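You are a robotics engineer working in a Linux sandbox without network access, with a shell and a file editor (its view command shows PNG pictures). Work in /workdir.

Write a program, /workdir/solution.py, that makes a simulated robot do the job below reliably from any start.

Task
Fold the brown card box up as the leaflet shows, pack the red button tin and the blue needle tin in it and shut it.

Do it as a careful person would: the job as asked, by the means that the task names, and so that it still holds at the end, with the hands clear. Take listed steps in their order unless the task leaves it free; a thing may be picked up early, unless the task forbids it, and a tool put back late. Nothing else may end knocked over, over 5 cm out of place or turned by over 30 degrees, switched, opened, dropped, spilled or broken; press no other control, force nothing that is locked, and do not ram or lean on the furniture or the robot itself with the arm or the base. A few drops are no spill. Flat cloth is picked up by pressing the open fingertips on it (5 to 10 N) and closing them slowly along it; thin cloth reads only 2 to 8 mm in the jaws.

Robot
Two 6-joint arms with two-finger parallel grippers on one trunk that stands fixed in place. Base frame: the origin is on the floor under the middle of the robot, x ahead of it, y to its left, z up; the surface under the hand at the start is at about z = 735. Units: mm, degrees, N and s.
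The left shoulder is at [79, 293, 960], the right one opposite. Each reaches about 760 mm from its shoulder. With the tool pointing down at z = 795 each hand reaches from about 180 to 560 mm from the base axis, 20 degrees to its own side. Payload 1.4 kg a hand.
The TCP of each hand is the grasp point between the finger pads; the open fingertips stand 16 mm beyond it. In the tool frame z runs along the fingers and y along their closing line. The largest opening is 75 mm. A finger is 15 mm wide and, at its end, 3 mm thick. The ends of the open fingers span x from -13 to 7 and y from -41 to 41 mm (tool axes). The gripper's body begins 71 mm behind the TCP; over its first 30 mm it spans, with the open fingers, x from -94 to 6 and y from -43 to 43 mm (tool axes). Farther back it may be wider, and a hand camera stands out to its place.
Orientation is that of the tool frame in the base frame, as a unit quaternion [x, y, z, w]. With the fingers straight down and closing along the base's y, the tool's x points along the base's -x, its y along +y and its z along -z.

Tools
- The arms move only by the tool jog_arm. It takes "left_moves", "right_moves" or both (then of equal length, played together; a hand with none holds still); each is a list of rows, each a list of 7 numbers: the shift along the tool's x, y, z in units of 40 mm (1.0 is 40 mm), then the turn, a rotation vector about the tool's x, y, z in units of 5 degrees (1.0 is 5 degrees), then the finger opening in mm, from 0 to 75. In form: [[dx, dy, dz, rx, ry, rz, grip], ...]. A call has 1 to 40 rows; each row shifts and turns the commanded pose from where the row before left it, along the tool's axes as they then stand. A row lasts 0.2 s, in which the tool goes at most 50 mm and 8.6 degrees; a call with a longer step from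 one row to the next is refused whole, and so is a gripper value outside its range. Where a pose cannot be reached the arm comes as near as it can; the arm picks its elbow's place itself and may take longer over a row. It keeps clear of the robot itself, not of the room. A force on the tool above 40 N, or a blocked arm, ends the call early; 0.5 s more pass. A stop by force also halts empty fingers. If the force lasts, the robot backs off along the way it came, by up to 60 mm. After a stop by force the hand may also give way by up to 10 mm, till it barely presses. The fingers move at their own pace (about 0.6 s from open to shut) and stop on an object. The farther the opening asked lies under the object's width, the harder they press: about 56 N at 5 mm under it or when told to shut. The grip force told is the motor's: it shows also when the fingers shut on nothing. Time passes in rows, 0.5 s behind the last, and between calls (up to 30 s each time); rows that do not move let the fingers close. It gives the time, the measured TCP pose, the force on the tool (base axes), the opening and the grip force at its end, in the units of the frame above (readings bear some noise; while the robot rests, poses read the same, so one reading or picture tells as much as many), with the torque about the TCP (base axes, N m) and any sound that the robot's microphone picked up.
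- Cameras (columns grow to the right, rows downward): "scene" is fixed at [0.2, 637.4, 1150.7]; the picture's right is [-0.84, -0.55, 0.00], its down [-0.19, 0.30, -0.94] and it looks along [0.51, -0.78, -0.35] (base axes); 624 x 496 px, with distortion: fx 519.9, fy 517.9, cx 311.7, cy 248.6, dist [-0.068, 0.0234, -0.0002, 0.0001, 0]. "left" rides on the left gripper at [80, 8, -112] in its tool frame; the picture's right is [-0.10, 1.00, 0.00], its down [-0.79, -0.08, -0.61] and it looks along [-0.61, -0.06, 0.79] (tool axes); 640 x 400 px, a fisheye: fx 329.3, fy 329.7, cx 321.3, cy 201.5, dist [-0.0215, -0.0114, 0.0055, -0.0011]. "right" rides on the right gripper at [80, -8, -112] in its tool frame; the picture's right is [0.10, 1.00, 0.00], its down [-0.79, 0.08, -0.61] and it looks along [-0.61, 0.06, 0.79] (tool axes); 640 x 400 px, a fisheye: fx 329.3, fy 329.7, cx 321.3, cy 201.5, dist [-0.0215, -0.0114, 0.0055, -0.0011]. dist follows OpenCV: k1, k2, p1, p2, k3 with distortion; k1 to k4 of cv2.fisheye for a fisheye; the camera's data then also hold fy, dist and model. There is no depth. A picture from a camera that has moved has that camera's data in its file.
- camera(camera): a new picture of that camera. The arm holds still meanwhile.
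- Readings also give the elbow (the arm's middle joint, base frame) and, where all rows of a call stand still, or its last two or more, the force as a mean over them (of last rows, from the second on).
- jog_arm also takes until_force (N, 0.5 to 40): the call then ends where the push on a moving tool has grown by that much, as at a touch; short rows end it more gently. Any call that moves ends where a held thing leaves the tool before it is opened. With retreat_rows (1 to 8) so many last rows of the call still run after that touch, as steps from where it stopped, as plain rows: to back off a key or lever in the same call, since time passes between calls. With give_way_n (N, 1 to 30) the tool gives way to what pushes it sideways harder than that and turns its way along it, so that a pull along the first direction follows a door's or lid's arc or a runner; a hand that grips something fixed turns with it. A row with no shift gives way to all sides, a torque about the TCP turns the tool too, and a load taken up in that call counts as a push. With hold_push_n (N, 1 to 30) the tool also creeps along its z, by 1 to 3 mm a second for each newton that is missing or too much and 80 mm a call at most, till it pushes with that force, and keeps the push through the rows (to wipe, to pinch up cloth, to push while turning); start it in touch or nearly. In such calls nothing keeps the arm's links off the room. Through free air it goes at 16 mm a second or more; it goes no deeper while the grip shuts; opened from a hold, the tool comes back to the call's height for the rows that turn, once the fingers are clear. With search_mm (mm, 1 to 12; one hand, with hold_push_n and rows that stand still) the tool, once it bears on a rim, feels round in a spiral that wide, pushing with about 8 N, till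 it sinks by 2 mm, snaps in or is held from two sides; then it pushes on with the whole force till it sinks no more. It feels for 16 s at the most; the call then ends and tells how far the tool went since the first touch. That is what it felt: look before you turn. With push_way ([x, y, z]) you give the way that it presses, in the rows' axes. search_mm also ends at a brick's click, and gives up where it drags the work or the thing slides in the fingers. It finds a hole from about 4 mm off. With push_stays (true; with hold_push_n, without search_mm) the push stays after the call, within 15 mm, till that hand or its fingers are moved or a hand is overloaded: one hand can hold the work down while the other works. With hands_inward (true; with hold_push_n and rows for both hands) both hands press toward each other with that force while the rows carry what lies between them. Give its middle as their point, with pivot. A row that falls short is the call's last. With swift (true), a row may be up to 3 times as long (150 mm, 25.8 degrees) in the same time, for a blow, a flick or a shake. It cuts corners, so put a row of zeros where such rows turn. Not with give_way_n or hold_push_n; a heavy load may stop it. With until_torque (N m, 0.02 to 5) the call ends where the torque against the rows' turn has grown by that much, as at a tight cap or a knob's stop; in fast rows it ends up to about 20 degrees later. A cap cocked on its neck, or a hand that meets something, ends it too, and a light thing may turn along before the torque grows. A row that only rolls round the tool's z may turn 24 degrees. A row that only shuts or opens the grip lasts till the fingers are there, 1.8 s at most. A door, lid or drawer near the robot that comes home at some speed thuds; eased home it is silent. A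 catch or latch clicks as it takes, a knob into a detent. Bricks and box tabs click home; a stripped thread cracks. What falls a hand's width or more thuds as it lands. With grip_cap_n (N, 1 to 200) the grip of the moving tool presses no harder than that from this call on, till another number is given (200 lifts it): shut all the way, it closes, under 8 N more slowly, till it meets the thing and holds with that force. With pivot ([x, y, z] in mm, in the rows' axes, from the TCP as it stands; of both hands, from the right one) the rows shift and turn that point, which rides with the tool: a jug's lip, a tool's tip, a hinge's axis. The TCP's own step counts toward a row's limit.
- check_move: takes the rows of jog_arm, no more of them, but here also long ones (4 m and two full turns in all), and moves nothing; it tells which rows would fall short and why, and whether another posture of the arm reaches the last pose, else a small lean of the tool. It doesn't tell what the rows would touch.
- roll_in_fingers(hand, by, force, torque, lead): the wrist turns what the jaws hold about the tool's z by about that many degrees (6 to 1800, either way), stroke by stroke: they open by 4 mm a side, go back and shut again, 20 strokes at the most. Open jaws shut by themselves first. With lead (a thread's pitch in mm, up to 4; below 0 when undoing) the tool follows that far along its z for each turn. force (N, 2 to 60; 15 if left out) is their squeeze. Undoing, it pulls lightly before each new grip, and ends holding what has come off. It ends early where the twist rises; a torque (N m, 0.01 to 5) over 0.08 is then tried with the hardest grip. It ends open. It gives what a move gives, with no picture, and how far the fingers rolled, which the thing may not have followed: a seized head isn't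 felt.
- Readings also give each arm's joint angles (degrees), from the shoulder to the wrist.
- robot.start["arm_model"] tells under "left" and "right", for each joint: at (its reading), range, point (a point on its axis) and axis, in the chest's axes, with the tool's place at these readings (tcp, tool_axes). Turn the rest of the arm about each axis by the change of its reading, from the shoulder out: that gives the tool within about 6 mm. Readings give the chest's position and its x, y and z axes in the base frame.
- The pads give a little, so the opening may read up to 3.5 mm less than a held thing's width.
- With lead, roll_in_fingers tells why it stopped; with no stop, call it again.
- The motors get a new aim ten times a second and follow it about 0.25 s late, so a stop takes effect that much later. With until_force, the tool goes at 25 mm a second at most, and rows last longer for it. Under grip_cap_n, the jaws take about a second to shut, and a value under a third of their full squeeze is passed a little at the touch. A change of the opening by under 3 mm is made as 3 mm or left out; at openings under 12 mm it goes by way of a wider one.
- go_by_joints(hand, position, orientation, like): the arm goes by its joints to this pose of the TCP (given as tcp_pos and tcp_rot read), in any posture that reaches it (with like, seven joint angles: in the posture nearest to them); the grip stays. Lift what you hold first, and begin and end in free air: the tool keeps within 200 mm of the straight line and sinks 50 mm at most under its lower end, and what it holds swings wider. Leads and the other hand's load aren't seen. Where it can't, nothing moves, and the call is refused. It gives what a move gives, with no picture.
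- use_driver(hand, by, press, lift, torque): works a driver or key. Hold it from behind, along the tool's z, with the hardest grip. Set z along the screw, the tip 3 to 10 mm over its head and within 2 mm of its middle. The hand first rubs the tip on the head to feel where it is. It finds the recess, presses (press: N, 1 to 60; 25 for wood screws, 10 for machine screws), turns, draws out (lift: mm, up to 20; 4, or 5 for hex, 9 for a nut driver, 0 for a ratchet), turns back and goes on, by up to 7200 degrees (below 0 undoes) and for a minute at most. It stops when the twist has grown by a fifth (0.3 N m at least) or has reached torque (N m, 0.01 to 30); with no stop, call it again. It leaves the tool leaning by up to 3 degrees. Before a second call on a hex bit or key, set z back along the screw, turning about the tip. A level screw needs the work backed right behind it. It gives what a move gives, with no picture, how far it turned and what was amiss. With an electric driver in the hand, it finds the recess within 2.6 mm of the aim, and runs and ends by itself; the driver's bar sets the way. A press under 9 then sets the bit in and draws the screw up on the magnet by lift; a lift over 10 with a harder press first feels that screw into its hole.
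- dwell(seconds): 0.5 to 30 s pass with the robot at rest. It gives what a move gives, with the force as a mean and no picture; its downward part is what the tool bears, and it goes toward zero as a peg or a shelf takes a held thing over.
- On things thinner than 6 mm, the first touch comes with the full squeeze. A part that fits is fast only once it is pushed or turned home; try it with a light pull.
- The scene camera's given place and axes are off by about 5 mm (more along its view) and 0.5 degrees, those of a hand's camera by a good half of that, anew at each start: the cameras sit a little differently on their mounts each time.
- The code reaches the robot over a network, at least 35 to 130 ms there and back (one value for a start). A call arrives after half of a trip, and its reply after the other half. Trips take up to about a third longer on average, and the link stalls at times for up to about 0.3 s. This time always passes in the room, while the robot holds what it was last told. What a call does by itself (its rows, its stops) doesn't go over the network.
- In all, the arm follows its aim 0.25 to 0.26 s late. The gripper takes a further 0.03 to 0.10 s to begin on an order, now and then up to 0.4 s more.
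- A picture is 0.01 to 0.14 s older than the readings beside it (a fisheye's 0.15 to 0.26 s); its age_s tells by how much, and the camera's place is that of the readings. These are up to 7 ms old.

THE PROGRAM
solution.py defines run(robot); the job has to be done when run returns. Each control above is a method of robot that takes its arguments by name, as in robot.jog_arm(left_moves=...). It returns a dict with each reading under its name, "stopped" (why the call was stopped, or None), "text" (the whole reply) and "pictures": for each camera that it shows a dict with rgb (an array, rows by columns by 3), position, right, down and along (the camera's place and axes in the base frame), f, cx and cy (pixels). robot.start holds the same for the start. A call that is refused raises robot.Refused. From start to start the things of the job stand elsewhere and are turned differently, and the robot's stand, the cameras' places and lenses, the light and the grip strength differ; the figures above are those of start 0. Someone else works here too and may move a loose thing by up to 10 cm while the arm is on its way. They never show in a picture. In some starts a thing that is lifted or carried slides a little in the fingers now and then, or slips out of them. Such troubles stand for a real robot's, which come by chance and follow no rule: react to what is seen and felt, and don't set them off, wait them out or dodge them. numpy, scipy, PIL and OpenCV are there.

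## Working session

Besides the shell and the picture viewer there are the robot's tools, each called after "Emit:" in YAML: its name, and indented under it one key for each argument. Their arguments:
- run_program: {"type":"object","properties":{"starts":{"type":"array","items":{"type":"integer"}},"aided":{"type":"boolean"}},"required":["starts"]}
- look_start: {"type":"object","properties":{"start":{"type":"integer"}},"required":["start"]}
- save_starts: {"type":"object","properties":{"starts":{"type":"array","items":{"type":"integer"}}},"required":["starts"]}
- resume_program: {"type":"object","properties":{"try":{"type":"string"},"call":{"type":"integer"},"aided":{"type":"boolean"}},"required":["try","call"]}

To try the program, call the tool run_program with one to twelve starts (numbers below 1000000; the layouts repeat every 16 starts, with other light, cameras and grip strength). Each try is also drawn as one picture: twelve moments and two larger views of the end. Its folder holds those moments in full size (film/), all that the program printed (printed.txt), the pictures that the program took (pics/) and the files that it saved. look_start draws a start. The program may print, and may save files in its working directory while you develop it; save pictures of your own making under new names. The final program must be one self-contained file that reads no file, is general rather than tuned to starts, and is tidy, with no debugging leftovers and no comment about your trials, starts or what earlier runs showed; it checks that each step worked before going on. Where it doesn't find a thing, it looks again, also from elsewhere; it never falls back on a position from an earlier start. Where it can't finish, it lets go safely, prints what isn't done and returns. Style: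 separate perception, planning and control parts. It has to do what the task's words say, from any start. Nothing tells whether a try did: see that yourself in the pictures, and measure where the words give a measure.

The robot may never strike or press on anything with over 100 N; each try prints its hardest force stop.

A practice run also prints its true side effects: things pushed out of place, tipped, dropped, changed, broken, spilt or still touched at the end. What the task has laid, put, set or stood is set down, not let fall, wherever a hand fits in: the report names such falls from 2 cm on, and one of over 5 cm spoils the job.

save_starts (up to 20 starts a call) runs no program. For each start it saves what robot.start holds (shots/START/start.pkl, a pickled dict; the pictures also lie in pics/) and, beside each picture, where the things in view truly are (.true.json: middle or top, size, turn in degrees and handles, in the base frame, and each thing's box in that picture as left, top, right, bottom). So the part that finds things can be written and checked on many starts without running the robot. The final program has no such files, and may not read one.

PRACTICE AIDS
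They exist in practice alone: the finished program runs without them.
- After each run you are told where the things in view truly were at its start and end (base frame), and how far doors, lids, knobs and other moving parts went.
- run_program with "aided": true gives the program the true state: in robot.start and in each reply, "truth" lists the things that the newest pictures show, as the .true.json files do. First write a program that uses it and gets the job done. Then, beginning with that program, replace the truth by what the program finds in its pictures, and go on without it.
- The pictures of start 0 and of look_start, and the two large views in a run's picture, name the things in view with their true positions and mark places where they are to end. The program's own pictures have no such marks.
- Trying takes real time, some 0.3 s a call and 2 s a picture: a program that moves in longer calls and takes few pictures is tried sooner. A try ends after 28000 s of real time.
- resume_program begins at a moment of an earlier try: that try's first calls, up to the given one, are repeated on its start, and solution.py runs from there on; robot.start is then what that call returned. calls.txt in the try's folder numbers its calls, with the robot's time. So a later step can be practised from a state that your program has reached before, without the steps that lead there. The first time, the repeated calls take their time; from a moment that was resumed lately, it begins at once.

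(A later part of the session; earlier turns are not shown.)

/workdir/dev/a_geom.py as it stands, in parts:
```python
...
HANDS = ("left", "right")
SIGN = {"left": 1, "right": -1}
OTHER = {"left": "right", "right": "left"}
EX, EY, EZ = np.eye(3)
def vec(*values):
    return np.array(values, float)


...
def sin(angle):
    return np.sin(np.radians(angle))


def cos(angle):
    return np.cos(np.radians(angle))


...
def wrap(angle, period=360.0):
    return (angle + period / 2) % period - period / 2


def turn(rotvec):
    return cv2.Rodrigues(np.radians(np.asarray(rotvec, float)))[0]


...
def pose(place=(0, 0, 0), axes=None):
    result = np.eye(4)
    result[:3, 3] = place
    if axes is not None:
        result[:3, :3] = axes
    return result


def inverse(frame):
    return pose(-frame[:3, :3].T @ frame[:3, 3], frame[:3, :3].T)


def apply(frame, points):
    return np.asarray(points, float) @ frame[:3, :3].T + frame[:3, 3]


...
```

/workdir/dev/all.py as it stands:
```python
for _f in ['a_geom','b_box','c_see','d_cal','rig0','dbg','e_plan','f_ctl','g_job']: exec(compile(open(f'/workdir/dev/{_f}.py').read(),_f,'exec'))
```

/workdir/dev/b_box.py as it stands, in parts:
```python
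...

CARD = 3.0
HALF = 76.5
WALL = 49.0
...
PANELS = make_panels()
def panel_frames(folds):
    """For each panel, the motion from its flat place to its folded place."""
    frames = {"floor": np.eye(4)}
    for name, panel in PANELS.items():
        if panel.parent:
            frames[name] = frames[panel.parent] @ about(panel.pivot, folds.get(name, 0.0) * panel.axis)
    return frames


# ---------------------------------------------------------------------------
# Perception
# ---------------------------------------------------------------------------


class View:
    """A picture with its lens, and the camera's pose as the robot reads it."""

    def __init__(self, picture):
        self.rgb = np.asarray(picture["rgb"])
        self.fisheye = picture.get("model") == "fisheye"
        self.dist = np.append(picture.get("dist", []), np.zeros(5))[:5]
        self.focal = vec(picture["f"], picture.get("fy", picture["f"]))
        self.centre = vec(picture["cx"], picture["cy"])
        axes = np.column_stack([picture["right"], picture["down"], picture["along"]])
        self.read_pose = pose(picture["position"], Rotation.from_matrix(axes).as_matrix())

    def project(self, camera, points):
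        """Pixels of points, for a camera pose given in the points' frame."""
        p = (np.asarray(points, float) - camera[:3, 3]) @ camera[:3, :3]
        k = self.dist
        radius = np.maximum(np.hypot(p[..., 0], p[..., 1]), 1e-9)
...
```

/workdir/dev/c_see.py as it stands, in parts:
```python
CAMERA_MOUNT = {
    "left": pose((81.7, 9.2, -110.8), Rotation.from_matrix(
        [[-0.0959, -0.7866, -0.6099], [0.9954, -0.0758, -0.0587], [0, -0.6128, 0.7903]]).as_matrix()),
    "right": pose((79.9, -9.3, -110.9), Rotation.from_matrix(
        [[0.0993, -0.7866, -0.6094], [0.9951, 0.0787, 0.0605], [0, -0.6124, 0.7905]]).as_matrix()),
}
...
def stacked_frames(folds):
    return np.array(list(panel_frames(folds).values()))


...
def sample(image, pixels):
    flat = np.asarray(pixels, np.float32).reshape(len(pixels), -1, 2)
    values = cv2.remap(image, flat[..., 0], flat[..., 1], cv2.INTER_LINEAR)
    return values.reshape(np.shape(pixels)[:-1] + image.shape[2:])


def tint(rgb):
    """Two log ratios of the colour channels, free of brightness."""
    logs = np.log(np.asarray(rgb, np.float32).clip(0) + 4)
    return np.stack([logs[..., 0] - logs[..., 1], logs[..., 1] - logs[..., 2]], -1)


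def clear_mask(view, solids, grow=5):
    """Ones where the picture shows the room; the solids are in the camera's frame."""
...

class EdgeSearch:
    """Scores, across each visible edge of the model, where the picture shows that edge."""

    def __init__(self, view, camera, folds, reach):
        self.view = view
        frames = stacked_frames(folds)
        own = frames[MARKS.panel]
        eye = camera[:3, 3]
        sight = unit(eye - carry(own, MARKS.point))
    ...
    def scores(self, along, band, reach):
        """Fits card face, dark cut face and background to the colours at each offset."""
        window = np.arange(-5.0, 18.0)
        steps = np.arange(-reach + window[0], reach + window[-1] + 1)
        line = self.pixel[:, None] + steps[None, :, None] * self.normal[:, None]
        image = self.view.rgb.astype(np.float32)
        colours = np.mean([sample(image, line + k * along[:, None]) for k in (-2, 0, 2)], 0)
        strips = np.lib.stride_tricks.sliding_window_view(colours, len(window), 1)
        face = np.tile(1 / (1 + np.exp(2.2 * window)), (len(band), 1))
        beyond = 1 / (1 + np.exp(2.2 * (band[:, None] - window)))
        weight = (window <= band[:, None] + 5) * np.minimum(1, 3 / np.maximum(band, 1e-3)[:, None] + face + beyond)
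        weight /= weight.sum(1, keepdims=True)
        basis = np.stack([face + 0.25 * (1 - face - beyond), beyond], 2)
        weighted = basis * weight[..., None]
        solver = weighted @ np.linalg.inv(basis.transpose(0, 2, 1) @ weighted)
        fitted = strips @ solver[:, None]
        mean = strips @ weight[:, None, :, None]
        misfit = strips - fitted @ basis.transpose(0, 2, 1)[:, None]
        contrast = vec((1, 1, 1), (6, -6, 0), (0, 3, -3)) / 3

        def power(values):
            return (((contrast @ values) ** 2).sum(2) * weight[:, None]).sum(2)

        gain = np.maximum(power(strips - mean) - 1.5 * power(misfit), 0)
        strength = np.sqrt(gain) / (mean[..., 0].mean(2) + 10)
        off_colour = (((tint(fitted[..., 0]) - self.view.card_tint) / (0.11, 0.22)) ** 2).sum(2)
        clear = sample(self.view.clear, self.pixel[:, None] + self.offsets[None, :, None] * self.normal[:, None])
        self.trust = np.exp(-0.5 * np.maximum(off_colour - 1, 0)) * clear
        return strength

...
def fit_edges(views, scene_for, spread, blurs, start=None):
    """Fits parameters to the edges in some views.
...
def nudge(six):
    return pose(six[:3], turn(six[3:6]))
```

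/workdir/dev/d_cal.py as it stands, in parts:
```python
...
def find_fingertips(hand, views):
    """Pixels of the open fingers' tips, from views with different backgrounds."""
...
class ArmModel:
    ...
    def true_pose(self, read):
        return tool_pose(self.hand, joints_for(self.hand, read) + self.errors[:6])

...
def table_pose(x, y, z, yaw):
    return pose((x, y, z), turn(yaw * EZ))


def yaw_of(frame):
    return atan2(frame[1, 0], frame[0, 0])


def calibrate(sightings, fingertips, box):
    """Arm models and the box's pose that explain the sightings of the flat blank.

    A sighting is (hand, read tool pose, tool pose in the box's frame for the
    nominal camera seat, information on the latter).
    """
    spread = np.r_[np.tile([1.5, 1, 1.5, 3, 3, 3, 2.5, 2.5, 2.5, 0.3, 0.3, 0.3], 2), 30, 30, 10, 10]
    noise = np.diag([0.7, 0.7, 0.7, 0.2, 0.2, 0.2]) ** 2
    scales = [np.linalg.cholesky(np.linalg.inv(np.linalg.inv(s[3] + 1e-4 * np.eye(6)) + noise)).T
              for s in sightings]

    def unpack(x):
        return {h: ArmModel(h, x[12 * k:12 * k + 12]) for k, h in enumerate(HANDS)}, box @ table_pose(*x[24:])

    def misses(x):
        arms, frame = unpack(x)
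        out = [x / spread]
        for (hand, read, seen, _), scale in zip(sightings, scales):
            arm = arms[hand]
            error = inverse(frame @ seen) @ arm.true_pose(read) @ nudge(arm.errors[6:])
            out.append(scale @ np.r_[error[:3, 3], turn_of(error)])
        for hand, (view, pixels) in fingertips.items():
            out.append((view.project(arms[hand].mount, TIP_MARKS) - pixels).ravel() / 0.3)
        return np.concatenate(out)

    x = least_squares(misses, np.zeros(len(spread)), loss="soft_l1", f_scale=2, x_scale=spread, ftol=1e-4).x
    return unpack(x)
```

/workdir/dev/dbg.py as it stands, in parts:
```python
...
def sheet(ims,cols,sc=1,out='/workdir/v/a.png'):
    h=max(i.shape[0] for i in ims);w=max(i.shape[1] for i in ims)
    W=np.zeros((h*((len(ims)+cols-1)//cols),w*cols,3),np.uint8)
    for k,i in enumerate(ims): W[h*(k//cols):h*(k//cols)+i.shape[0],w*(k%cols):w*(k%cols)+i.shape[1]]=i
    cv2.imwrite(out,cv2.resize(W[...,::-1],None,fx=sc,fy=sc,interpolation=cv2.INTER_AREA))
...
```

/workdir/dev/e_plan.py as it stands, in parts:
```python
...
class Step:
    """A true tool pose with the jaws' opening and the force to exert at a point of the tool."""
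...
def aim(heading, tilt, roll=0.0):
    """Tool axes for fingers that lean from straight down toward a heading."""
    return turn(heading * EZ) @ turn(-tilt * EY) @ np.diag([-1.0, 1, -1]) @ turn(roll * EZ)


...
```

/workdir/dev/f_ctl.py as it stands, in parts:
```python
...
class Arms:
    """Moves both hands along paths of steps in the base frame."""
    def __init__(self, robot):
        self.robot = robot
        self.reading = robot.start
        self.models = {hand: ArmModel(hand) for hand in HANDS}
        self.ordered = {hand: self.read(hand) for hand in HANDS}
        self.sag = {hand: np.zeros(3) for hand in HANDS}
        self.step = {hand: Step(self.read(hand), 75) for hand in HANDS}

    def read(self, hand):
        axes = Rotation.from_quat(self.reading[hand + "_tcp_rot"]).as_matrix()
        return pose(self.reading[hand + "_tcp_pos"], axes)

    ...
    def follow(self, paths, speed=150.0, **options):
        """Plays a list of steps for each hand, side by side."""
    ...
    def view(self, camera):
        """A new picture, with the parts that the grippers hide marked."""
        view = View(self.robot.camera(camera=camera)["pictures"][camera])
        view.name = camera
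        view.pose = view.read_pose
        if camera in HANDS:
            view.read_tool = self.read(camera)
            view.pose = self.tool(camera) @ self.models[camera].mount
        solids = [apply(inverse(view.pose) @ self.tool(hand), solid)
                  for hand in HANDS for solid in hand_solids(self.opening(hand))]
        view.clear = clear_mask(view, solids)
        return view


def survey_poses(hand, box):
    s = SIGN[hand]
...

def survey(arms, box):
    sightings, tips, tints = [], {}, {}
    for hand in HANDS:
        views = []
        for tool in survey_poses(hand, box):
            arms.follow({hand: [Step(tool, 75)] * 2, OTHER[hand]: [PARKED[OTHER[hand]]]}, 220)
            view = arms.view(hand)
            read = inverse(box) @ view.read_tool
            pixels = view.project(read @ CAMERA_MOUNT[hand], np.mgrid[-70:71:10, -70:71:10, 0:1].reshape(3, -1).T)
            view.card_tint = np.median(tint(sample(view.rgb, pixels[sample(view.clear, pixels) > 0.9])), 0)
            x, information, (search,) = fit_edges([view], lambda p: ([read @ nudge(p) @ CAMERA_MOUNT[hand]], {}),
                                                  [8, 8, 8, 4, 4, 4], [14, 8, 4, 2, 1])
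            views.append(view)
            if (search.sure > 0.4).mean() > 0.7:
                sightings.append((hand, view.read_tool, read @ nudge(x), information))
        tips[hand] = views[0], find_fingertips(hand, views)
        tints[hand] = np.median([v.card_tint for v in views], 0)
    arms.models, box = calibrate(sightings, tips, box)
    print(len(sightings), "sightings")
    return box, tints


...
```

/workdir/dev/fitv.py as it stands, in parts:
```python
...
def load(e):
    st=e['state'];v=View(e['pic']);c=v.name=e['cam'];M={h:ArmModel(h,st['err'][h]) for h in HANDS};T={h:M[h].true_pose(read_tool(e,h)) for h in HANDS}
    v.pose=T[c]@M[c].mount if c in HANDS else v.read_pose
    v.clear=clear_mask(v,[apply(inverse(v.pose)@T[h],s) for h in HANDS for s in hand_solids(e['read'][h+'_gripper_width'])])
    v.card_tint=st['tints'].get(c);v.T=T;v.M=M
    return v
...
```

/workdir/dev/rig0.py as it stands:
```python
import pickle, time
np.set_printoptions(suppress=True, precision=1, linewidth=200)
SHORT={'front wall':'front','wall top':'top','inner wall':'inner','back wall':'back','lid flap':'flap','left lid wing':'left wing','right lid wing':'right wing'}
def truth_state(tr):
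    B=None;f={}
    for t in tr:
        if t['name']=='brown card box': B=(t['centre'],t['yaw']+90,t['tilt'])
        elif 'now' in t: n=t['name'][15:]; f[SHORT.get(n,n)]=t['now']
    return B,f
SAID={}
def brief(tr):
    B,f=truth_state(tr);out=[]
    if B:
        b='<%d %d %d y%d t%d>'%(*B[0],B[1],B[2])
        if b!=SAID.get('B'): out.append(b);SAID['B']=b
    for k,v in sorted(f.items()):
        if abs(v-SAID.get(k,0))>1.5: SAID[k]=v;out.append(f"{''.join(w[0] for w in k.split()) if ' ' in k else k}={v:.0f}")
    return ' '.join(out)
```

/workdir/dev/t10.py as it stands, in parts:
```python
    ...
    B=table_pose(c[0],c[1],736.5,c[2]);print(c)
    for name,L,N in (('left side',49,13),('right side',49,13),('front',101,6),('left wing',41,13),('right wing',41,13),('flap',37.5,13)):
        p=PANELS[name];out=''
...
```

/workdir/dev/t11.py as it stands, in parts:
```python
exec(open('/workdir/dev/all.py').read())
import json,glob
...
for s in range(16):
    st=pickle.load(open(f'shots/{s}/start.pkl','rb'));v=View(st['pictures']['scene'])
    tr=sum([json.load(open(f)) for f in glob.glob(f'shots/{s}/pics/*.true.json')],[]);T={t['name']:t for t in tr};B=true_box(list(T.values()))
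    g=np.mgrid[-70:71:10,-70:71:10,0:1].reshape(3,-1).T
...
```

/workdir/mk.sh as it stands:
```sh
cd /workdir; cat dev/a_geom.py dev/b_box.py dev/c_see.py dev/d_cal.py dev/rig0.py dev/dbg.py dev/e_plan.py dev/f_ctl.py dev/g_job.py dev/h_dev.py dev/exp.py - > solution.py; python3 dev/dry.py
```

```bash
cd /workdir && sed -i "s/json.load(open(f)) for/json.load(open(f))['things'] for/" dev/t11.py && python3 dev/t11.py
```

```text
0 [19 38] [-3 22] [22 17] 736.0 [0.2, 0.0, 960.1] [54.0, 54.0, 19.0] [80.0, 44.0, 18.0] [355 172 948] [ 264 -459  989]
1 [19 32] [-5 16] [24 16] 736.0 [-0.1, 0.0, 960.0] [54.0, 54.0, 19.0] [80.0, 44.0, 18.0] [265 459 972] [ 257 -465  988]
2 [18 29] [-5 12] [23 17] 736.0 [0.1, 0.1, 959.9] [54.0, 54.0, 19.0] [80.0, 44.0, 18.0] [321 294 974] [272 -20 984]
3 [15 35] [-9 17] [24 18] 736.0 [0.1, -0.1, 959.9] [54.0, 54.0, 19.0] [80.0, 44.0, 18.0] [339 516 948] [ 311 -118  948]
4 [21 33] [-4 18] [25 16] 736.0 [-0.2, 0.2, 960.1] [54.0, 54.0, 19.0] [80.0, 44.0, 18.0] [288 418 978] [ 224 -498  988]
5 [20 30] [-5 10] [25 20] 736.0 [0.0, -0.0, 959.9] [54.0, 54.0, 19.0] [80.0, 44.0, 18.0] [326  75 948] [ 294 -159 1006]
6 [17 36] [-4 21] [21 15] 736.0 [-0.0, -0.1, 959.9] [54.0, 54.0, 19.0] [80.0, 44.0, 18.0] [244 480 996] [ 312 -118  948]
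7 [19 32] [-2 17] [20 15] 736.0 [0.0, -0.0, 960.2] [54.0, 54.0, 19.0] [80.0, 44.0, 18.0] [ 261  458 1001] [ 382 -184  948]
8 [23 35] [-4 15] [26 20] 736.0 [0.0, 0.1, 960.0] [54.0, 54.0, 19.0] [80.0, 44.0, 18.0] [269  48 969] [ 306 -293  985]
9 [17 33] [-10  15] [27 18] 736.0 [-0.0, 0.1, 959.9] [54.0, 54.0, 19.0] [80.0, 44.0, 18.0] [274   8 948] [ 322 -229 1023]
10 [34 42] [ 8 22] [26 20] 736.0 [0.1, 0.0, 960.0] [54.0, 54.0, 19.0] [80.0, 44.0, 18.0] [325 525 948] [ 300 -146 1002]
11 [21 36] [-5 21] [26 16] 736.0 [-0.1, 0.1, 960.0] [54.0, 54.0, 19.0] [80.0, 44.0, 18.0] [319  96 948] [ 342 -197  977]
12 [16 24] [-6  9] [22 15] 736.0 [-0.2, -0.0, 959.9] [54.0, 54.0, 19.0] [80.0, 44.0, 18.0] [351 182 948] [ 262 -458 1019]
13 [13 32] [-11  17] [24 15] 736.0 [-0.0, -0.1, 960.1] [54.0, 54.0, 19.0] [80.0, 44.0, 18.0] [ 244  481 1009] [ 348 -498  948]
14 [20 32] [-6 14] [27 18] 736.0 [0.1, 0.0, 960.1] [54.0, 54.0, 19.0] [80.0, 44.0, 18.0] [315 110 985] [ 378 -228  948]
15 [22 36] [-4 17] [27 19] 736.0 [-0.0, 0.1, 960.0] [54.0, 54.0, 19.0] [80.0, 44.0, 18.0] [316 114 948] [320 -95 948]
```

View /workdir/v/a.png

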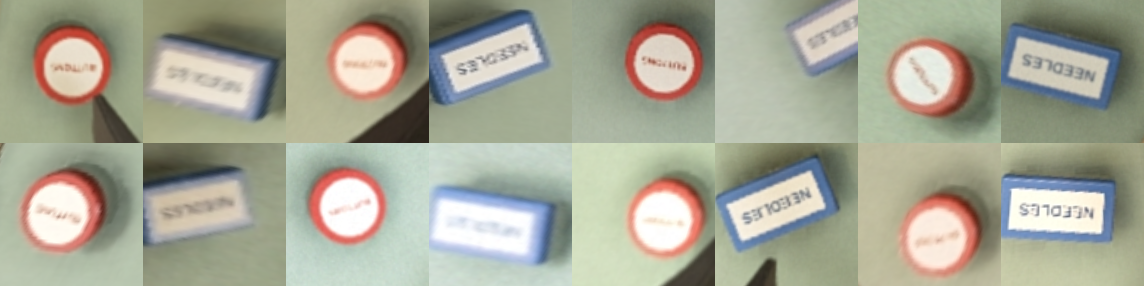

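```bash
cd /workdir && cat > dev/t12.py <<'E'
exec(open('/workdir/dev/all.py').read())
X,Y=np.meshgrid(np.arange(850,100,-3.),np.arange(450,-480,-3.),indexing='ij')
P=np.dstack([X,Y,X*0+736])
ims=[]
S=[((385,0,0),{'left side':90,'right side':90}),((430,0,-55),{'left side':90,'right side':90}),((400,60,-68),{'left side':90,'right side':90,'front':90,'left wing':90,'right wing':90})]
for s in range(16):
    st=pickle.load(open(f'shots/{s}/start.pkl','rb'));v=View(st['pictures']['scene'])
    im=sample(v.rgb,v.project(v.read_pose,P)).copy()
    for ((x,y,w),f),c in zip(S,[(0,0,255),(255,0,255),(0,0,0)]):
        m=np.zeros(im.shape[:2],np.uint8)
        for F,p in zip(stacked_frames(f),PANELS.values()):
            q=apply(table_pose(x,y,0,w)@F,np.c_[p.outline,0*p.outline[:,0]]);cv2.fillConvexPoly(m,np.int32(np.c_[(450-q[:,1])/3,(850-q[:,0])/3]),1)
        cv2.drawContours(im,cv2.findContours(m,0,1)[0],-1,c,1)
    cv2.putText(im,str(s),(3,15),0,.5,(255,0,0),2); ims.append(im)
sheet(ims,4)
E
python3 dev/t12.py
```

```text
(no output)
```

View /workdir/v/a.png

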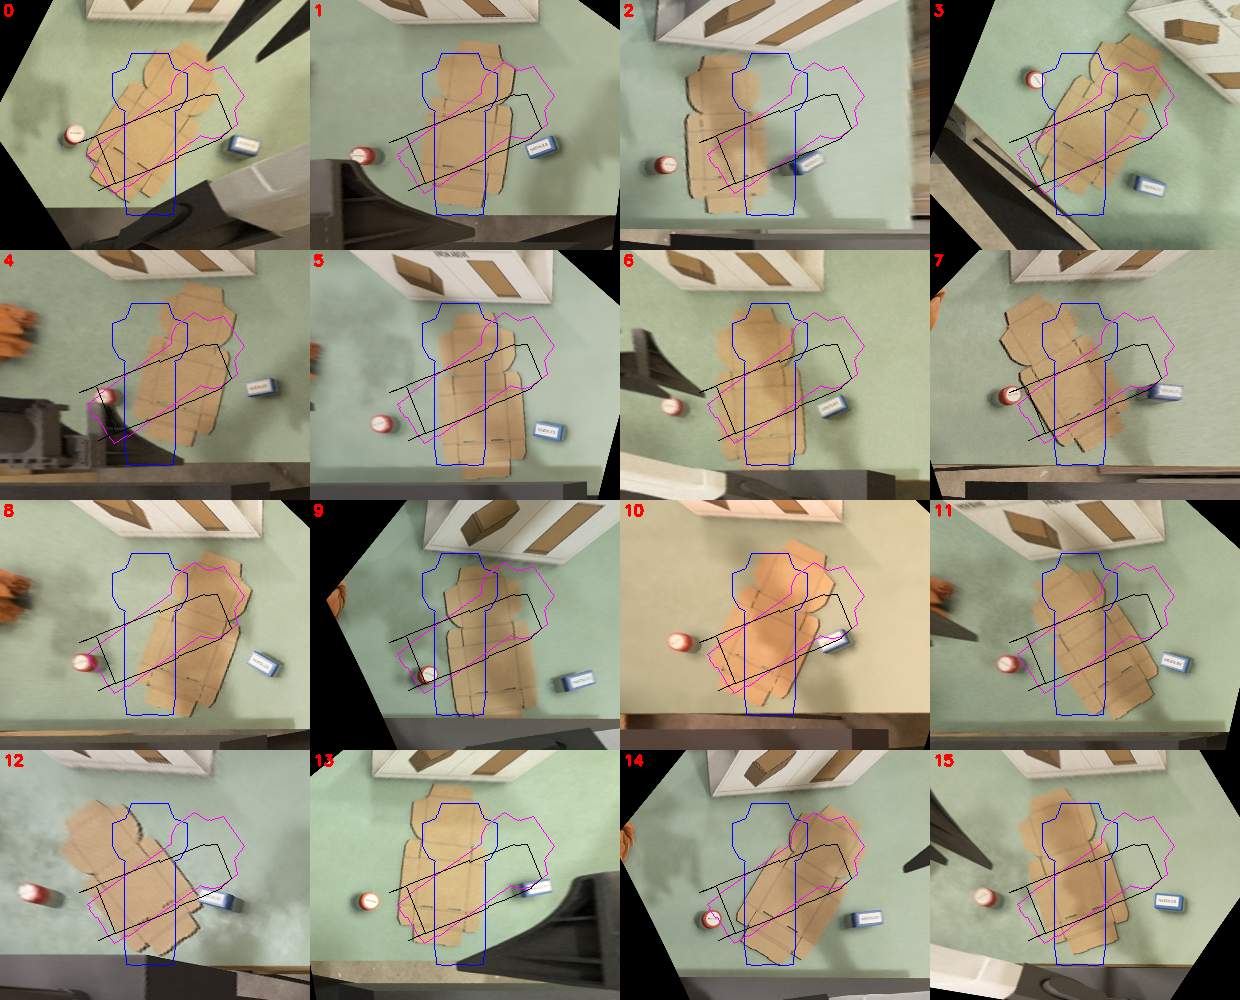

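```bash
cd /workdir && ls runs/029_start1; for r in 028 029 030 032 034 037 038; do f=$(ls runs/${r}_start1/*.py 2>/dev/null | head -1); echo "== $r"; [ -n "$f" ] && sed -n '/^def main/,$p' $f; done; cut -c1-170 runs/028_start1/out.txt | tail -42; cut -c1-170 runs/029_start1/out.txt; head -12 runs/030_start1/out.txt | cut -c1-170
```

```text
calls.txt
film
film.png
front.pkl
log.pkl
out.txt
pics
printed.txt
solution.py
states.pkl
== 028
def main():
    for h in HANDS: crease(h,h+' side',0,49,166,[(0,-25*SIGN[h])])
    mark('sides');ears();mark('ears')
    J.slide(table_pose(425,0,736.5,-55),['left side','right side']); mark('slid')
    front('left')
== 029
def main():
    h='left';al=40;spots=[(40,.6*al),(50,0)]
    J.work(h,roll_over_legs(al,1,15,J.folds['front']+.53*J.folds['top']),spots,{'front':90})
    P=lambda z,l,x=-73,g=0:tip_at(vec(x,al,z),edge_axes('front',1,15,l),g)
    J.play(h,[(30,[P(10,0,-68,26)]+[P(10,0,-70)]*8)],grip_cap_n=25)
    J.play(h,[(30,[P(10,0,-71)]*8)],grip_cap_n=200)
    for l in (8,-6,0): J.play(h,[(30,[P(10,l/2,-72),P(10,l,-72)]*1+[P(10,l,-72)]*3)])
    p=P(10,0)
    J.play(h,[(30,[p.but(grip=30)]*4),(80,[p.but(grip=30).above(85)])]); J.arms.view(h); J.arms.view('scene')
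    mark('front')
== 030
def main():
    seat('left')
    J.slide(table_pose(340,0,736.5,0),['left side','right side']); mark('slid')
    wings();mark('wings')
    J.slide(table_pose(400,70,736.5,-70),['left side','right side']); mark('slid2')
    crease('right','flap',0,37.5,170,[(185,0),(160,0)]);mark('flap')
== 032
def main():
    for h in HANDS:
        J.split=4 if h=='left' else 99
        n=h+' wing';al=(190-PANELS[n].pivot[0])*PANELS[n].axis[0]
        crease(h,n,al,41,165,[(190,-25*SIGN[h]),(190,-40*SIGN[h])])
    mark('wings')
== 034
def main():
    if DRY: J.folds.update({'left wing':95,'right wing':95})
    for h in HANDS:
        J.work(h,ear_legs(h,'back',J.folds[h+' back ear'],160),[(-35,-30*SIGN[h])],{}); J.arms.view(h)
    J.slide(table_pose(400,60,J.box[2,3],-68),['left side','right side','front']);mark('slid2')
    crease('right','flap',0,37.5,175,[(160,0),(140,0),(185,0)]);mark('flap')
    liftlid('right');mark('lifted')
    J.split=3
    raiselid('right');mark('raised')
== 037
def main():
    crease('right','flap',0,37.5,108,[(160,0),(140,0),(185,0)]);mark('flap')
    if DRY: J.folds['flap']=60
    liftlid('right');mark('lifted')
    raiselid('right');mark('raised')
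    J.folds.update(back=46,lid=9)
    lower('right',(46,9));tuck('right',J.how)
== 038
def main():
    raiselid('right');mark('raised')
    J.folds.update(back=46,lid=9)
    lower('right',(46,9));tuck('right',J.how)
   locate 104 left [ 0.2  2.8  1.1 -0.5] n=108/170
105 l [-0.7 77.1 27.1] e[-0.7 -1. 1.2] F[0 0 0] w2.9 <432 -10 737 y-8 t0> ls=90
106 l [53. 74.2 36.8] e[ 1.3 -0.6 0.9] F[-6 2 -1] w2.9 <434 10 742 y-53 t3> ls=88
107 l [50.6 74.7 32.1] e[-1.1 -0.1 0.2] F[ 1 -1 1] <433 10 737 y-53 t0>
   locate 109 left [ 0.6  3.2 -3.8  0.7] n=95/171
MARK slid 109 t=195
  posture (1, 15)
  plan left ease 75; hold [50.  0.] z[-0.1  0.4 -0.9] ease 69 apart 47 card 14
   locate 113 right [-0.8  2.6 -3.9  0.7] n=186/242
   locate 115 left [-0.6 -0.2 -4.   0.1] n=75/152
116 l [-184.7 39.5 -0.9] e[-1. -0.5 1.1] F[-1 -2 9] <433 10 736 y-53 t0>
117 l [-181.4 37.7 -0.6] e[-3.4 -2.3 1.4] F[-7 -2 12] 
118 l [-121.5 43. 79.6] e[21. 3. 2.5] F[-4 -3 0] <434 10 736 y-53 t0> front=3 top=4
119 l [-152.2 39.8 89.9] e[ 1.7 -0.2 -0.8] F[ 3 1 -1] 
  posture (1, 15)
  plan left ease 75; hold [50.  0.] z[-0.1  0.4 -0.9] ease 69 apart 47 card 14
   locate 124 left [ 0.5 -0.5  0.  -0.3] n=88/152
125 l [-184.6 39.4 -0.9] e[-0.9 -0.6 1.1] F[-1 -2 10] 
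126 l [-181.6 38.2 -0.7] e[-3.6 -1.8 1.3] F[-10 -2 12] 
127 l [-128.7 40.8 78.1] e[13.8 0.8 0.9] F[-6 -2 1] front=40 inner=11 lfe=79 ls=83 top=21
128 l [-153.1 40.9 90.2] e[ 0.7 0.9 -0.5] F[ 4 1 -2] front=15 inner=0 lfe=76 rs=82 top=6
MARK hooked 129 t=222
  posture (1, 15)
  plan left ease 56; hold [50.  0.] z[-0.6  0.2 -0.8] ease 37 apart 34 card 2
   locate 133 right [-0.2 -0.4 -1.6  0.5] n=145/171
   locate 135 left [ 2.   0.4 -2.6 -0.8] n=81/157
136 l [-176. 41.1 20.7] e[-1.4 1.1 -0.1] F[-4 -2 2] 
137 l [-161.7 41.8 49.3] e[-1.6 1.8 -0.4] F[-4 0 -1] front=26 inner=4 top=12
138 l [-133.7 40.9 71.6] e[1.5 0.9 1.5] F[ 0 0 -2] front=41 inner=9 ls=82 top=18
139 l [-101.1 41.4 85.4] e[3.8 1.4 3.7] F[-4 0 2] front=65 lfe=84 ls=80 rfe=83 rs=80
140 l [-72.9 41.6 88.4] e[4.3 1.6 4. ] F[-5 -1 0] front=86 inner=6 lfe=89 rfe=88 top=15
141 l [-48.4 41.7 87.5] e[9.7 1.7 5.1] F[-6 -2 2] front=91 inner=13 lfe=97 rfe=96 top=28
142 l [-36.7 41.7 78.6] e[11.1 1.7 3.9] F[-6 -1 2] lfe=101 rfe=100 top=44
143 l [-30.7 41.7 66.8] e[10. 1.7 3. ] F[-1 0 4] inner=20 ls=82 rfe=102 rs=82 top=55
144 l [-30.5 41.5 52.9] e[5. 1.5 2. ] F[2 1 5] inner=33 lfe=96 ls=84 rfe=97 rs=85 top=61
145 l [-37.5 41.3 37.7] e[-2.5 1.3 0.7] F[3 1 3] front=86 lfe=89 ls=88 rfe=89 rs=88 top=83
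146 l [-45.3 41.9 25.3] e[-5.2 1.9 -0.4] F[-2 -2 4] w46.1 inner=38 ls=90 rs=90 top=96
147 l [-50.3 41.7 21.1] e[-5.8 1.7 -0.1] F[-1 -1 3] front=88 inner=47
148 l [-69. 41.7 18.3] e[4. 1.7 0.3] F[-3 0 1] w20.9 inner=68 top=93
149 l [-67.3 41.8 18.9] e[5.7 1.8 0.9] F[-1 0 1] inner=60
150 l [-73.5 38.8 82.8] e[-0.5 -1.2 -2.2] F[ 0 0 -2] <434 9 736 y-53 t0> front=50 inner=32 lfe=87 rfe=87 top=53
MARK front 152 t=250
  plan left ease 56; hold [50.  0.] z[-0.6  0.2 -0.8] ease 37 apart 34 card 2
   locate 133 right [-0.1 -0.5 -0.8  0.5] n=146/171
   locate 135 left [ 1.6  0.5 -2.3 -0.8] n=77/156
136 l [-72.6 41.4 89. ] e[4.6 1.4 4.6] F[-5 -1 1] <434 10 736 y-53 t0> front=85 inner=7 lbe=75 lfe=88 ls=80 rbe=78 rfe=88 rs=80 top=15
137 l [-48.9 41.6 21.1] e[-4.4 1.6 -0.2] F[2 0 2] w40.7/1.0N front=88 inner=47 ls=90 rs=90 top=95
138 l [-68.8 41. 14.2] e[1.2 1. 4.2] F[-4 -2 10] w20.2/20.6N front=90 inner=79 top=84
139 l [-73. 39.9 14.5] e[-2. -0.1 4.5] F[ 1 2 10] w8.3/55.9N <435 9 736 y-53 t0> inner=110 top=70
140 l [-72.1 41.2 14.2] e[-0.1 1.2 4.2] F[ 8 5 11] w11.9/55.6N <435 10 737 y-53 t0> top=65
   !! 141 ['heard: click, click']
141 l [-73.4 40.4 15.4] e[-1.4 0.4 5.4] F[-9 -1 9] w9.4/56.3N <435 10 738 y-53 t1> inner=100 rfe=90 top=80
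142 l [-73. 41.3 13.9] e[-1. 1.3 3.9] F[ 3 2 10] w8.6/56.1N <435 10 736 y-53 t0> inner=103 top=78
143 l [-73.5 40.4 11. ] e[-0.5 0.4 1. ] F[ 0 -1 1] 
144 l [-73.6 40.7 83. ] e[-0.6 0.7 -2. ] F[ 0 0 -2] 
MARK front 146 t=252
150 l [-73.4 -2.2 51.3] e[-1.4 -2.2 1.3] F[-2 -1 24] <435 10 736 y-53 t0> front=90 inner=94 lbe=75 lfe=90 ls=90 rbe=78 rfe=90 rs=90 top=85
152 l [-72.4 -1.1 58.4] e[-0.4 -1.1 -1.6] F[ 4 2 -2] 
   locate 156 left [-0.6  1.6  3.4  0.5] n=76/155
157 l [-1.3 74.8 25.4] e[-1.3 -1.7 -0.6] F[-1 -1 0] w2.5/22.2N <434 9 737 y-53 t0>
158 l [-113.8 -31.2 35. ] e[-2.9 -1.5 -1.4] F[ 5 1 -2] w2.5/22.3N <348 9 745 y2 t1>
159 l [-112.9 -31.2 32.7] e[-2. -1.5 0.3] F[0 1 2] <348 9 737 y2 t0>
   locate 161 left [-1.9  4.9 -4.4 -0.6] n=110/175
MARK slid 161 t=282
  posture (1, 15)
  plan left ease 54; hold [190. -25.] z[ 0.4  0.4 -0.8] ease 44 apart 39 card 33
   locate 165 right [ 3.8  7.6 -6.1 -1.2] n=67/67
   locate 167 left [ 4.2 -0.8 -2.   0.6] n=75/75
```

```bash
cd /workdir && cat > dev/t13.py <<'E'
exec(open('/workdir/dev/all.py').read())
import matplotlib; 
E
python3 dev/t13.py 2>&1 | tail -1
cat > dev/t13.py <<'E'
exec(open('/workdir/dev/all.py').read())
g=np.mgrid[250:650:10,-400:400:10,735:736].reshape(3,-1).T
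def tt(v):
    u=v.project(v.read_pose,g);c=sample(cv2.blur(v.rgb,(3,3)),u);t=tint(c[c.min(1)>60])
    return np.median(t[np.abs(t[:,0]-np.percentile(t[:,0],25))<.05],0)
ims=[]
L=pickle.load(open('runs/043_start1/log.pkl','rb'))
pics=[pickle.load(open(f'shots/{s}/start.pkl','rb'))['pictures'][c] for s,c in ((0,'left'),(3,'right'),(10,'right'),(12,'scene'),(2,'scene'),(8,'scene'),(7,'right'))]+[L[0]['pic']]
for p in pics:
    v=View(p);t=tt(v);d=(tint(cv2.blur(v.rgb,(3,3)))-t)[v.rgb.max(2)>70]
    H=np.histogram2d(-d[:,1],d[:,0],bins=(200,300),range=((-.7,.8),(-.75,1.5)))[0]
    im=np.dstack([np.uint8(255-np.clip(np.log1p(H)*55,0,255))]*3).copy()
    for a in np.arange(-.5,1.5,.25):
        for b in np.arange(-.75,.7,.25): cv2.circle(im,(int((a+.75)/.0075),int((.7-b)/.0075)),2 if a==b==0 else 1,(255,0,0),-1)
    ims+=[cv2.resize(v.rgb,(300,200),interpolation=cv2.INTER_AREA),im]
sheet(ims,4)
E
python3 dev/t13.py
```

```text
ModuleNotFoundError: No module named 'matplotlib'
```

View /workdir/v/a.png

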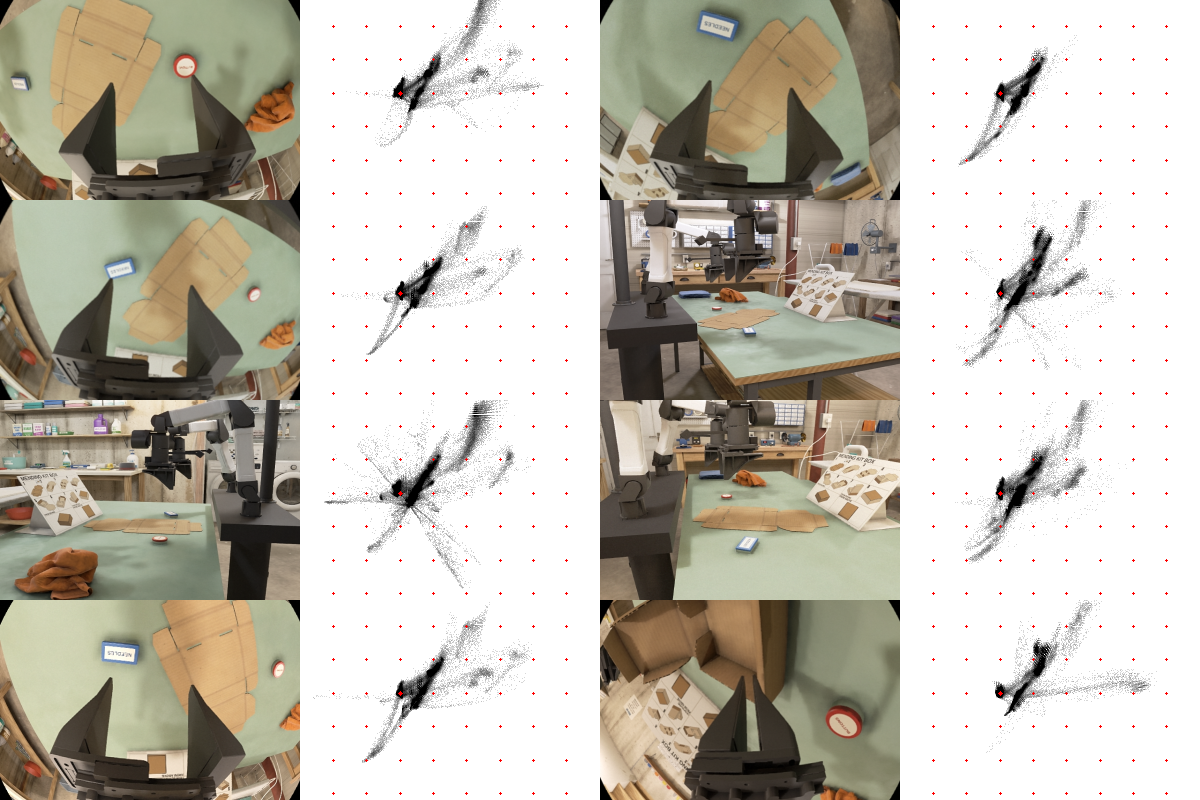

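```bash
cd /workdir && cp -r dev dev_old && python3 - <<'E'
import re
p='dev/c_see.py';s=open(p).read()
s=s.replace('''        off_colour = (((tint(fitted[..., 0]) - self.view.card_tint) / (0.11, 0.22)) ** 2).sum(2)
''','''        red, yellow = np.moveaxis(tint(fitted[..., 0]) - self.view.table_tint, -1, 0)
        off_colour = ((red - red.clip(0.24, 0.42)) / 0.09) ** 2 + ((yellow - 0.85 * red) / 0.2) ** 2
''')
s=s.replace('''class EdgeSearch:''','''def table_tint(view):
    """The tint of the table, which is the greenest wide area in front of the robot."""
    pixels = view.project(view.pose, np.mgrid[250:650:10, -400:400:10, :1].reshape(3, -1).T + TABLE_Z * EZ)
    colours = sample(view.smooth, pixels)
    tints = tint(colours[(sample(view.clear, pixels) > 0.99) & (colours.max(1) > 45)])
    return np.median(tints[tints[:, 0] < np.percentile(tints[:, 0], 20) + 0.05], 0)


def evidence(view, stuff):
    """For each pixel 1 if its colour speaks for the stuff, -1 if against it, else 0."""
    red, yellow = np.moveaxis(tint(view.smooth) - view.table_tint, -1, 0)
    lit = view.smooth.max(2) > 40
    table = (np.abs(red) < 0.06) & (np.abs(yellow) < 0.11)
    if stuff == "table":
        return view.clear * (2 * (lit & table).astype(np.float32) - 1)
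    if stuff == "card":
        card = (red > 0.15) & (red < 0.65) & (np.abs(yellow - 0.85 * red) < 0.16)
        return view.clear * lit * (card.astype(np.float32) - table)
    paint = (red > 0.35) & (red - yellow > 0.3) if stuff == "red" else (red < 0.03) & (yellow < -0.22)
    paint = cv2.morphologyEx((lit & paint).astype(np.uint8), cv2.MORPH_CLOSE, np.ones((5, 5), np.uint8))
    for patch in cv2.findContours(paint, cv2.RETR_EXTERNAL, cv2.CHAIN_APPROX_SIMPLE)[0]:
        cv2.fillConvexPoly(paint, cv2.convexHull(patch), 1)
    return view.clear * (2 * paint.astype(np.float32) - 1)


def search_outline(views, stuff, solids, guess, reach, turns, cell):
    """Shifts and turns convex solids about a guessed pose till their outline fits the stuff in the views.

    Returns the pose and the fit, which is 1 for each view that agrees in full.
    """
    half = int(1.2 * max(np.linalg.norm(solid, axis=1).max() + 30 for solid in solids) / cell)
    steps = cell * np.arange(-half - reach // cell, half + reach // cell + 1)
    ground = guess[:3, 3] + np.stack(np.meshgrid(steps, steps, [0]), -1)[:, :, 0]
    maps = [sample(evidence(view, stuff), view.project(view.pose, ground)) for view in views]
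    best = (guess, -np.inf)
    for angle in turns:
        axes = turn(angle * EZ) @ guess[:3, :3]
        total = 0
        for view, seen in zip(views, maps):
            eye = view.pose[:3, 3] - guess[:3, 3]
            inside = np.zeros((2 * half + 1,) * 2, np.float32)
            for solid in solids:
                rays = solid @ axes.T - eye
                shadow = (eye + rays * eye[2] / np.maximum(-rays[:, 2:], 10))[:, :2] / cell + half
                cv2.fillConvexPoly(inside, cv2.convexHull(np.int32(16 * shadow)), 1, shift=4)
            ring = cv2.dilate(inside, np.ones((half // 8 * 2 + 1,) * 2, np.uint8)) - inside
            total = total + cv2.matchTemplate(seen, inside / inside.sum() - ring / ring.sum(), cv2.TM_CCORR) / 2
        _, fit, _, (column, row) = cv2.minMaxLoc(total)
        if fit > best[1]:
            best = (pose(ground[row + half, column + half], axes), fit)
    return best


class EdgeSearch:''')
open(p,'w').write(s)

p='dev/b_box.py';s=open(p).read()
s=s.replace('''CARD = 3.0
''','''TABLE_Z = 735.0
CARD = 3.0
''')
s=s.replace('''    return frames


# ----''','''    return frames


def panel_solids(folds):
    """The corners of each panel's two faces."""
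    return [apply(frame, [(x, y, z) for z in (-CARD / 2, CARD / 2) for x, y in PANELS[name].outline])
            for name, frame in panel_frames(folds).items()]


class Tin:
    """A tin's shape, about the middle of its bottom; the jaws take it across its y axis."""

    def __init__(self, outline, height, turns):
        self.solid = vec(*[(x, y, z) for z in (0, height) for x, y in outline])
        self.width, self.height = 2 * self.solid[:, 1].max(), height
        self.radius = np.linalg.norm(outline, axis=1).max()
        self.turns = turns  # the turns about the upright that leave it the same


TINS = {"blue": Tin([(40, 22), (-40, 22), (-40, -22), (40, -22)], 18, (0, 180)),
        "red": Tin([(27 * cos(a), 27 * sin(a)) for a in range(0, 360, 15)], 19, range(0, 360, 15))}


# ----''')
s=s.replace('''        self.fisheye =''','''        self.smooth = cv2.blur(self.rgb, (3, 3))
        self.fisheye =''')
open(p,'w').write(s)

p='dev/d_cal.py';s=open(p).read()
s=s.replace('''    x = least_squares(misses, np.zeros(len(spread)), loss="soft_l1", f_scale=2, x_scale=spread, ftol=1e-4).x
    return unpack(x)''','''    fit = least_squares(misses, np.zeros(len(spread)), loss="soft_l1", f_scale=2, x_scale=spread, ftol=1e-4)
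    return (*unpack(fit.x), np.sqrt(np.mean(fit.fun**2)))''')
s=s.replace("Arm models and the box's pose that explain the sightings of the flat blank.","Arm models and the box's pose that explain the sightings of the flat blank, and the misfit.")
open(p,'w').write(s)

p='dev/f_ctl.py';s=open(p).read()
s=s.replace('''        view.clear = clear_mask(view, solids)
''','''        view.clear = clear_mask(view, solids)
        if camera not in self.table_tints:
            self.table_tints[camera] = table_tint(view)
        view.table_tint = self.table_tints[camera]
''').replace('''        self.sag = {''','''        self.table_tints = {}
        self.sag = {''')
s=s[:s.index('def survey(arms')]+'''def survey(arms):
    """Finds the flat blank and calibrates both arms on it. Returns its pose and the views, or None."""
    blank = panel_solids({})
    arms.follow({hand: [PARKED[hand]] * 2 for hand in HANDS}, 220)
    views = [arms.view(camera) for camera in ("scene", *HANDS)]
    box, _ = search_outline(views, "card", blank, table_pose(420, 0, TABLE_Z + CARD / 2, 0), 300, range(0, 360, 5), 6)
    print(box[:3,3],yaw_of(box),_)
    sightings, tips = [], {}
    for hand in HANDS:
        for tool in survey_poses(hand, box):
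            arms.follow({hand: [Step(tool, 75)] * 2, OTHER[hand]: [PARKED[OTHER[hand]]]}, 220)
            view = arms.view(hand)
            views.append(view)
            rough, _ = search_outline([view], "card", blank, box, 120, range(-15, 16, 3), 4)
            tool = inverse(rough) @ view.pose @ inverse(CAMERA_MOUNT[hand])
            x, information, (search,) = fit_edges([view], lambda p: ([tool @ nudge(p) @ CAMERA_MOUNT[hand]], {}),
                                                  [15, 15, 15, 4, 4, 4], [14, 8, 4, 2, 1])
            print('  ',hand,round(_,2),round((search.sure > 0.4).mean(),2),x)
            if (search.sure > 0.4).sum() > 0.65 * max(len(search.sure), 60):
                sightings.append((hand, view.read_tool, tool @ nudge(x), information))
        own = [view for view in views if view.name == hand]
        tips[hand] = own[0], find_fingertips(hand, own)
    if min(sum(sighting[0] == hand for sighting in sightings) for hand in HANDS) < 2:
        return None
    models, box, misfit = calibrate(sightings, tips, box)
    print(len(sightings),'misfit',misfit)
    if misfit > 3:
        return None
    arms.models = models
    for view in views[1:]:
        view.pose = models[view.name].true_pose(view.read_tool) @ models[view.name].mount
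    return box, views


PARKED = {hand: Step(pose((330, 300 * SIGN[hand], 930), aim(0, 15)), 75) for hand in HANDS}


'''
open(p,'w').write(s)
E
cat dev/a_geom.py dev/b_box.py dev/c_see.py dev/d_cal.py dev/rig0.py dev/e_plan.py dev/f_ctl.py - > solution.py <<'E'
def run(robot):
    import contextlib,traceback
    t=time.time()
    with open('out.txt','w') as fh, contextlib.redirect_stdout(fh):
        try:
            A=Arms(robot);V=[];v0=A.view
            A.view=lambda c:(V.append(v0(c)),V[-1])[1]
            r=survey(A)
            if r: print(r[0][:3,3],yaw_of(r[0]),[A.models[h].errors for h in HANDS])
            pickle.dump((r and r[0],[{k:x for k,x in vars(v).items() if k!='smooth'} for v in V]),open('views.pkl','wb'))
        except Exception: print(traceback.format_exc())
        print('real',t,time.time()-t,'cpu',time.process_time(),'sim',A.reading['clock'])
E
cat > dev/t14.py <<'E'
exec(open('/workdir/solution.py').read())
import json
for s in range(16):
    class R:
        start=pickle.load(open(f'shots/{s}/start.pkl','rb'))
        def camera(camera): return R.start
    A=Arms(R);t=time.time();V=[A.view(c) for c in ('scene',*HANDS)]
    B,f=search_outline(V,"card",panel_solids({}),table_pose(420,0,736.5,0),300,range(0,360,5),6)
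    T=truth_state(json.load(open(f'shots/{s}/pics/000_scene.true.json'))['things'])[0]
    print(s,B[:3,3]-T[0],round(wrap(yaw_of(B)-T[1])),round(f,2),round(time.time()-t,1),end='; ')
E
python3 dev/t14.py
```

```text
0 [0.  1.  0.5] -2 1.78 0.4; 1 [-5.  -4.   0.5] -2 1.58 0.4; 2 [-3.  29.   0.5] -3 1.79 0.4; 3 [ 3.  -8.   0.5] 1 1.89 0.4; 4 [ -5.  -17.    0.5] -2 1.93 0.4; 5 [-3.   0.   0.5] 2 1.99 0.4; 6 [5.  2.  0.5] -4 1.82 0.4; 7 [0.  2.  0.5] 4 1.8 0.4; 8 [ -6.  -11.    0.5] 0 2.02 0.4; 9 [-7.  -1.   0.5] 2 1.78 0.4; 10 [0.  9.  0.5] -4 2.02 0.4; 11 [ -8.  -10.    0.5] -3 2.02 0.4; 12 [-1.   3.   0.5] 3 1.95 0.4; 13 [-25.   -3.    0.5] -4 1.48 0.4; 14 [ -4.  -11.    0.5] -4 1.95 0.4; 15 [2.  0.  0.5] 1 1.87 0.4; 
```

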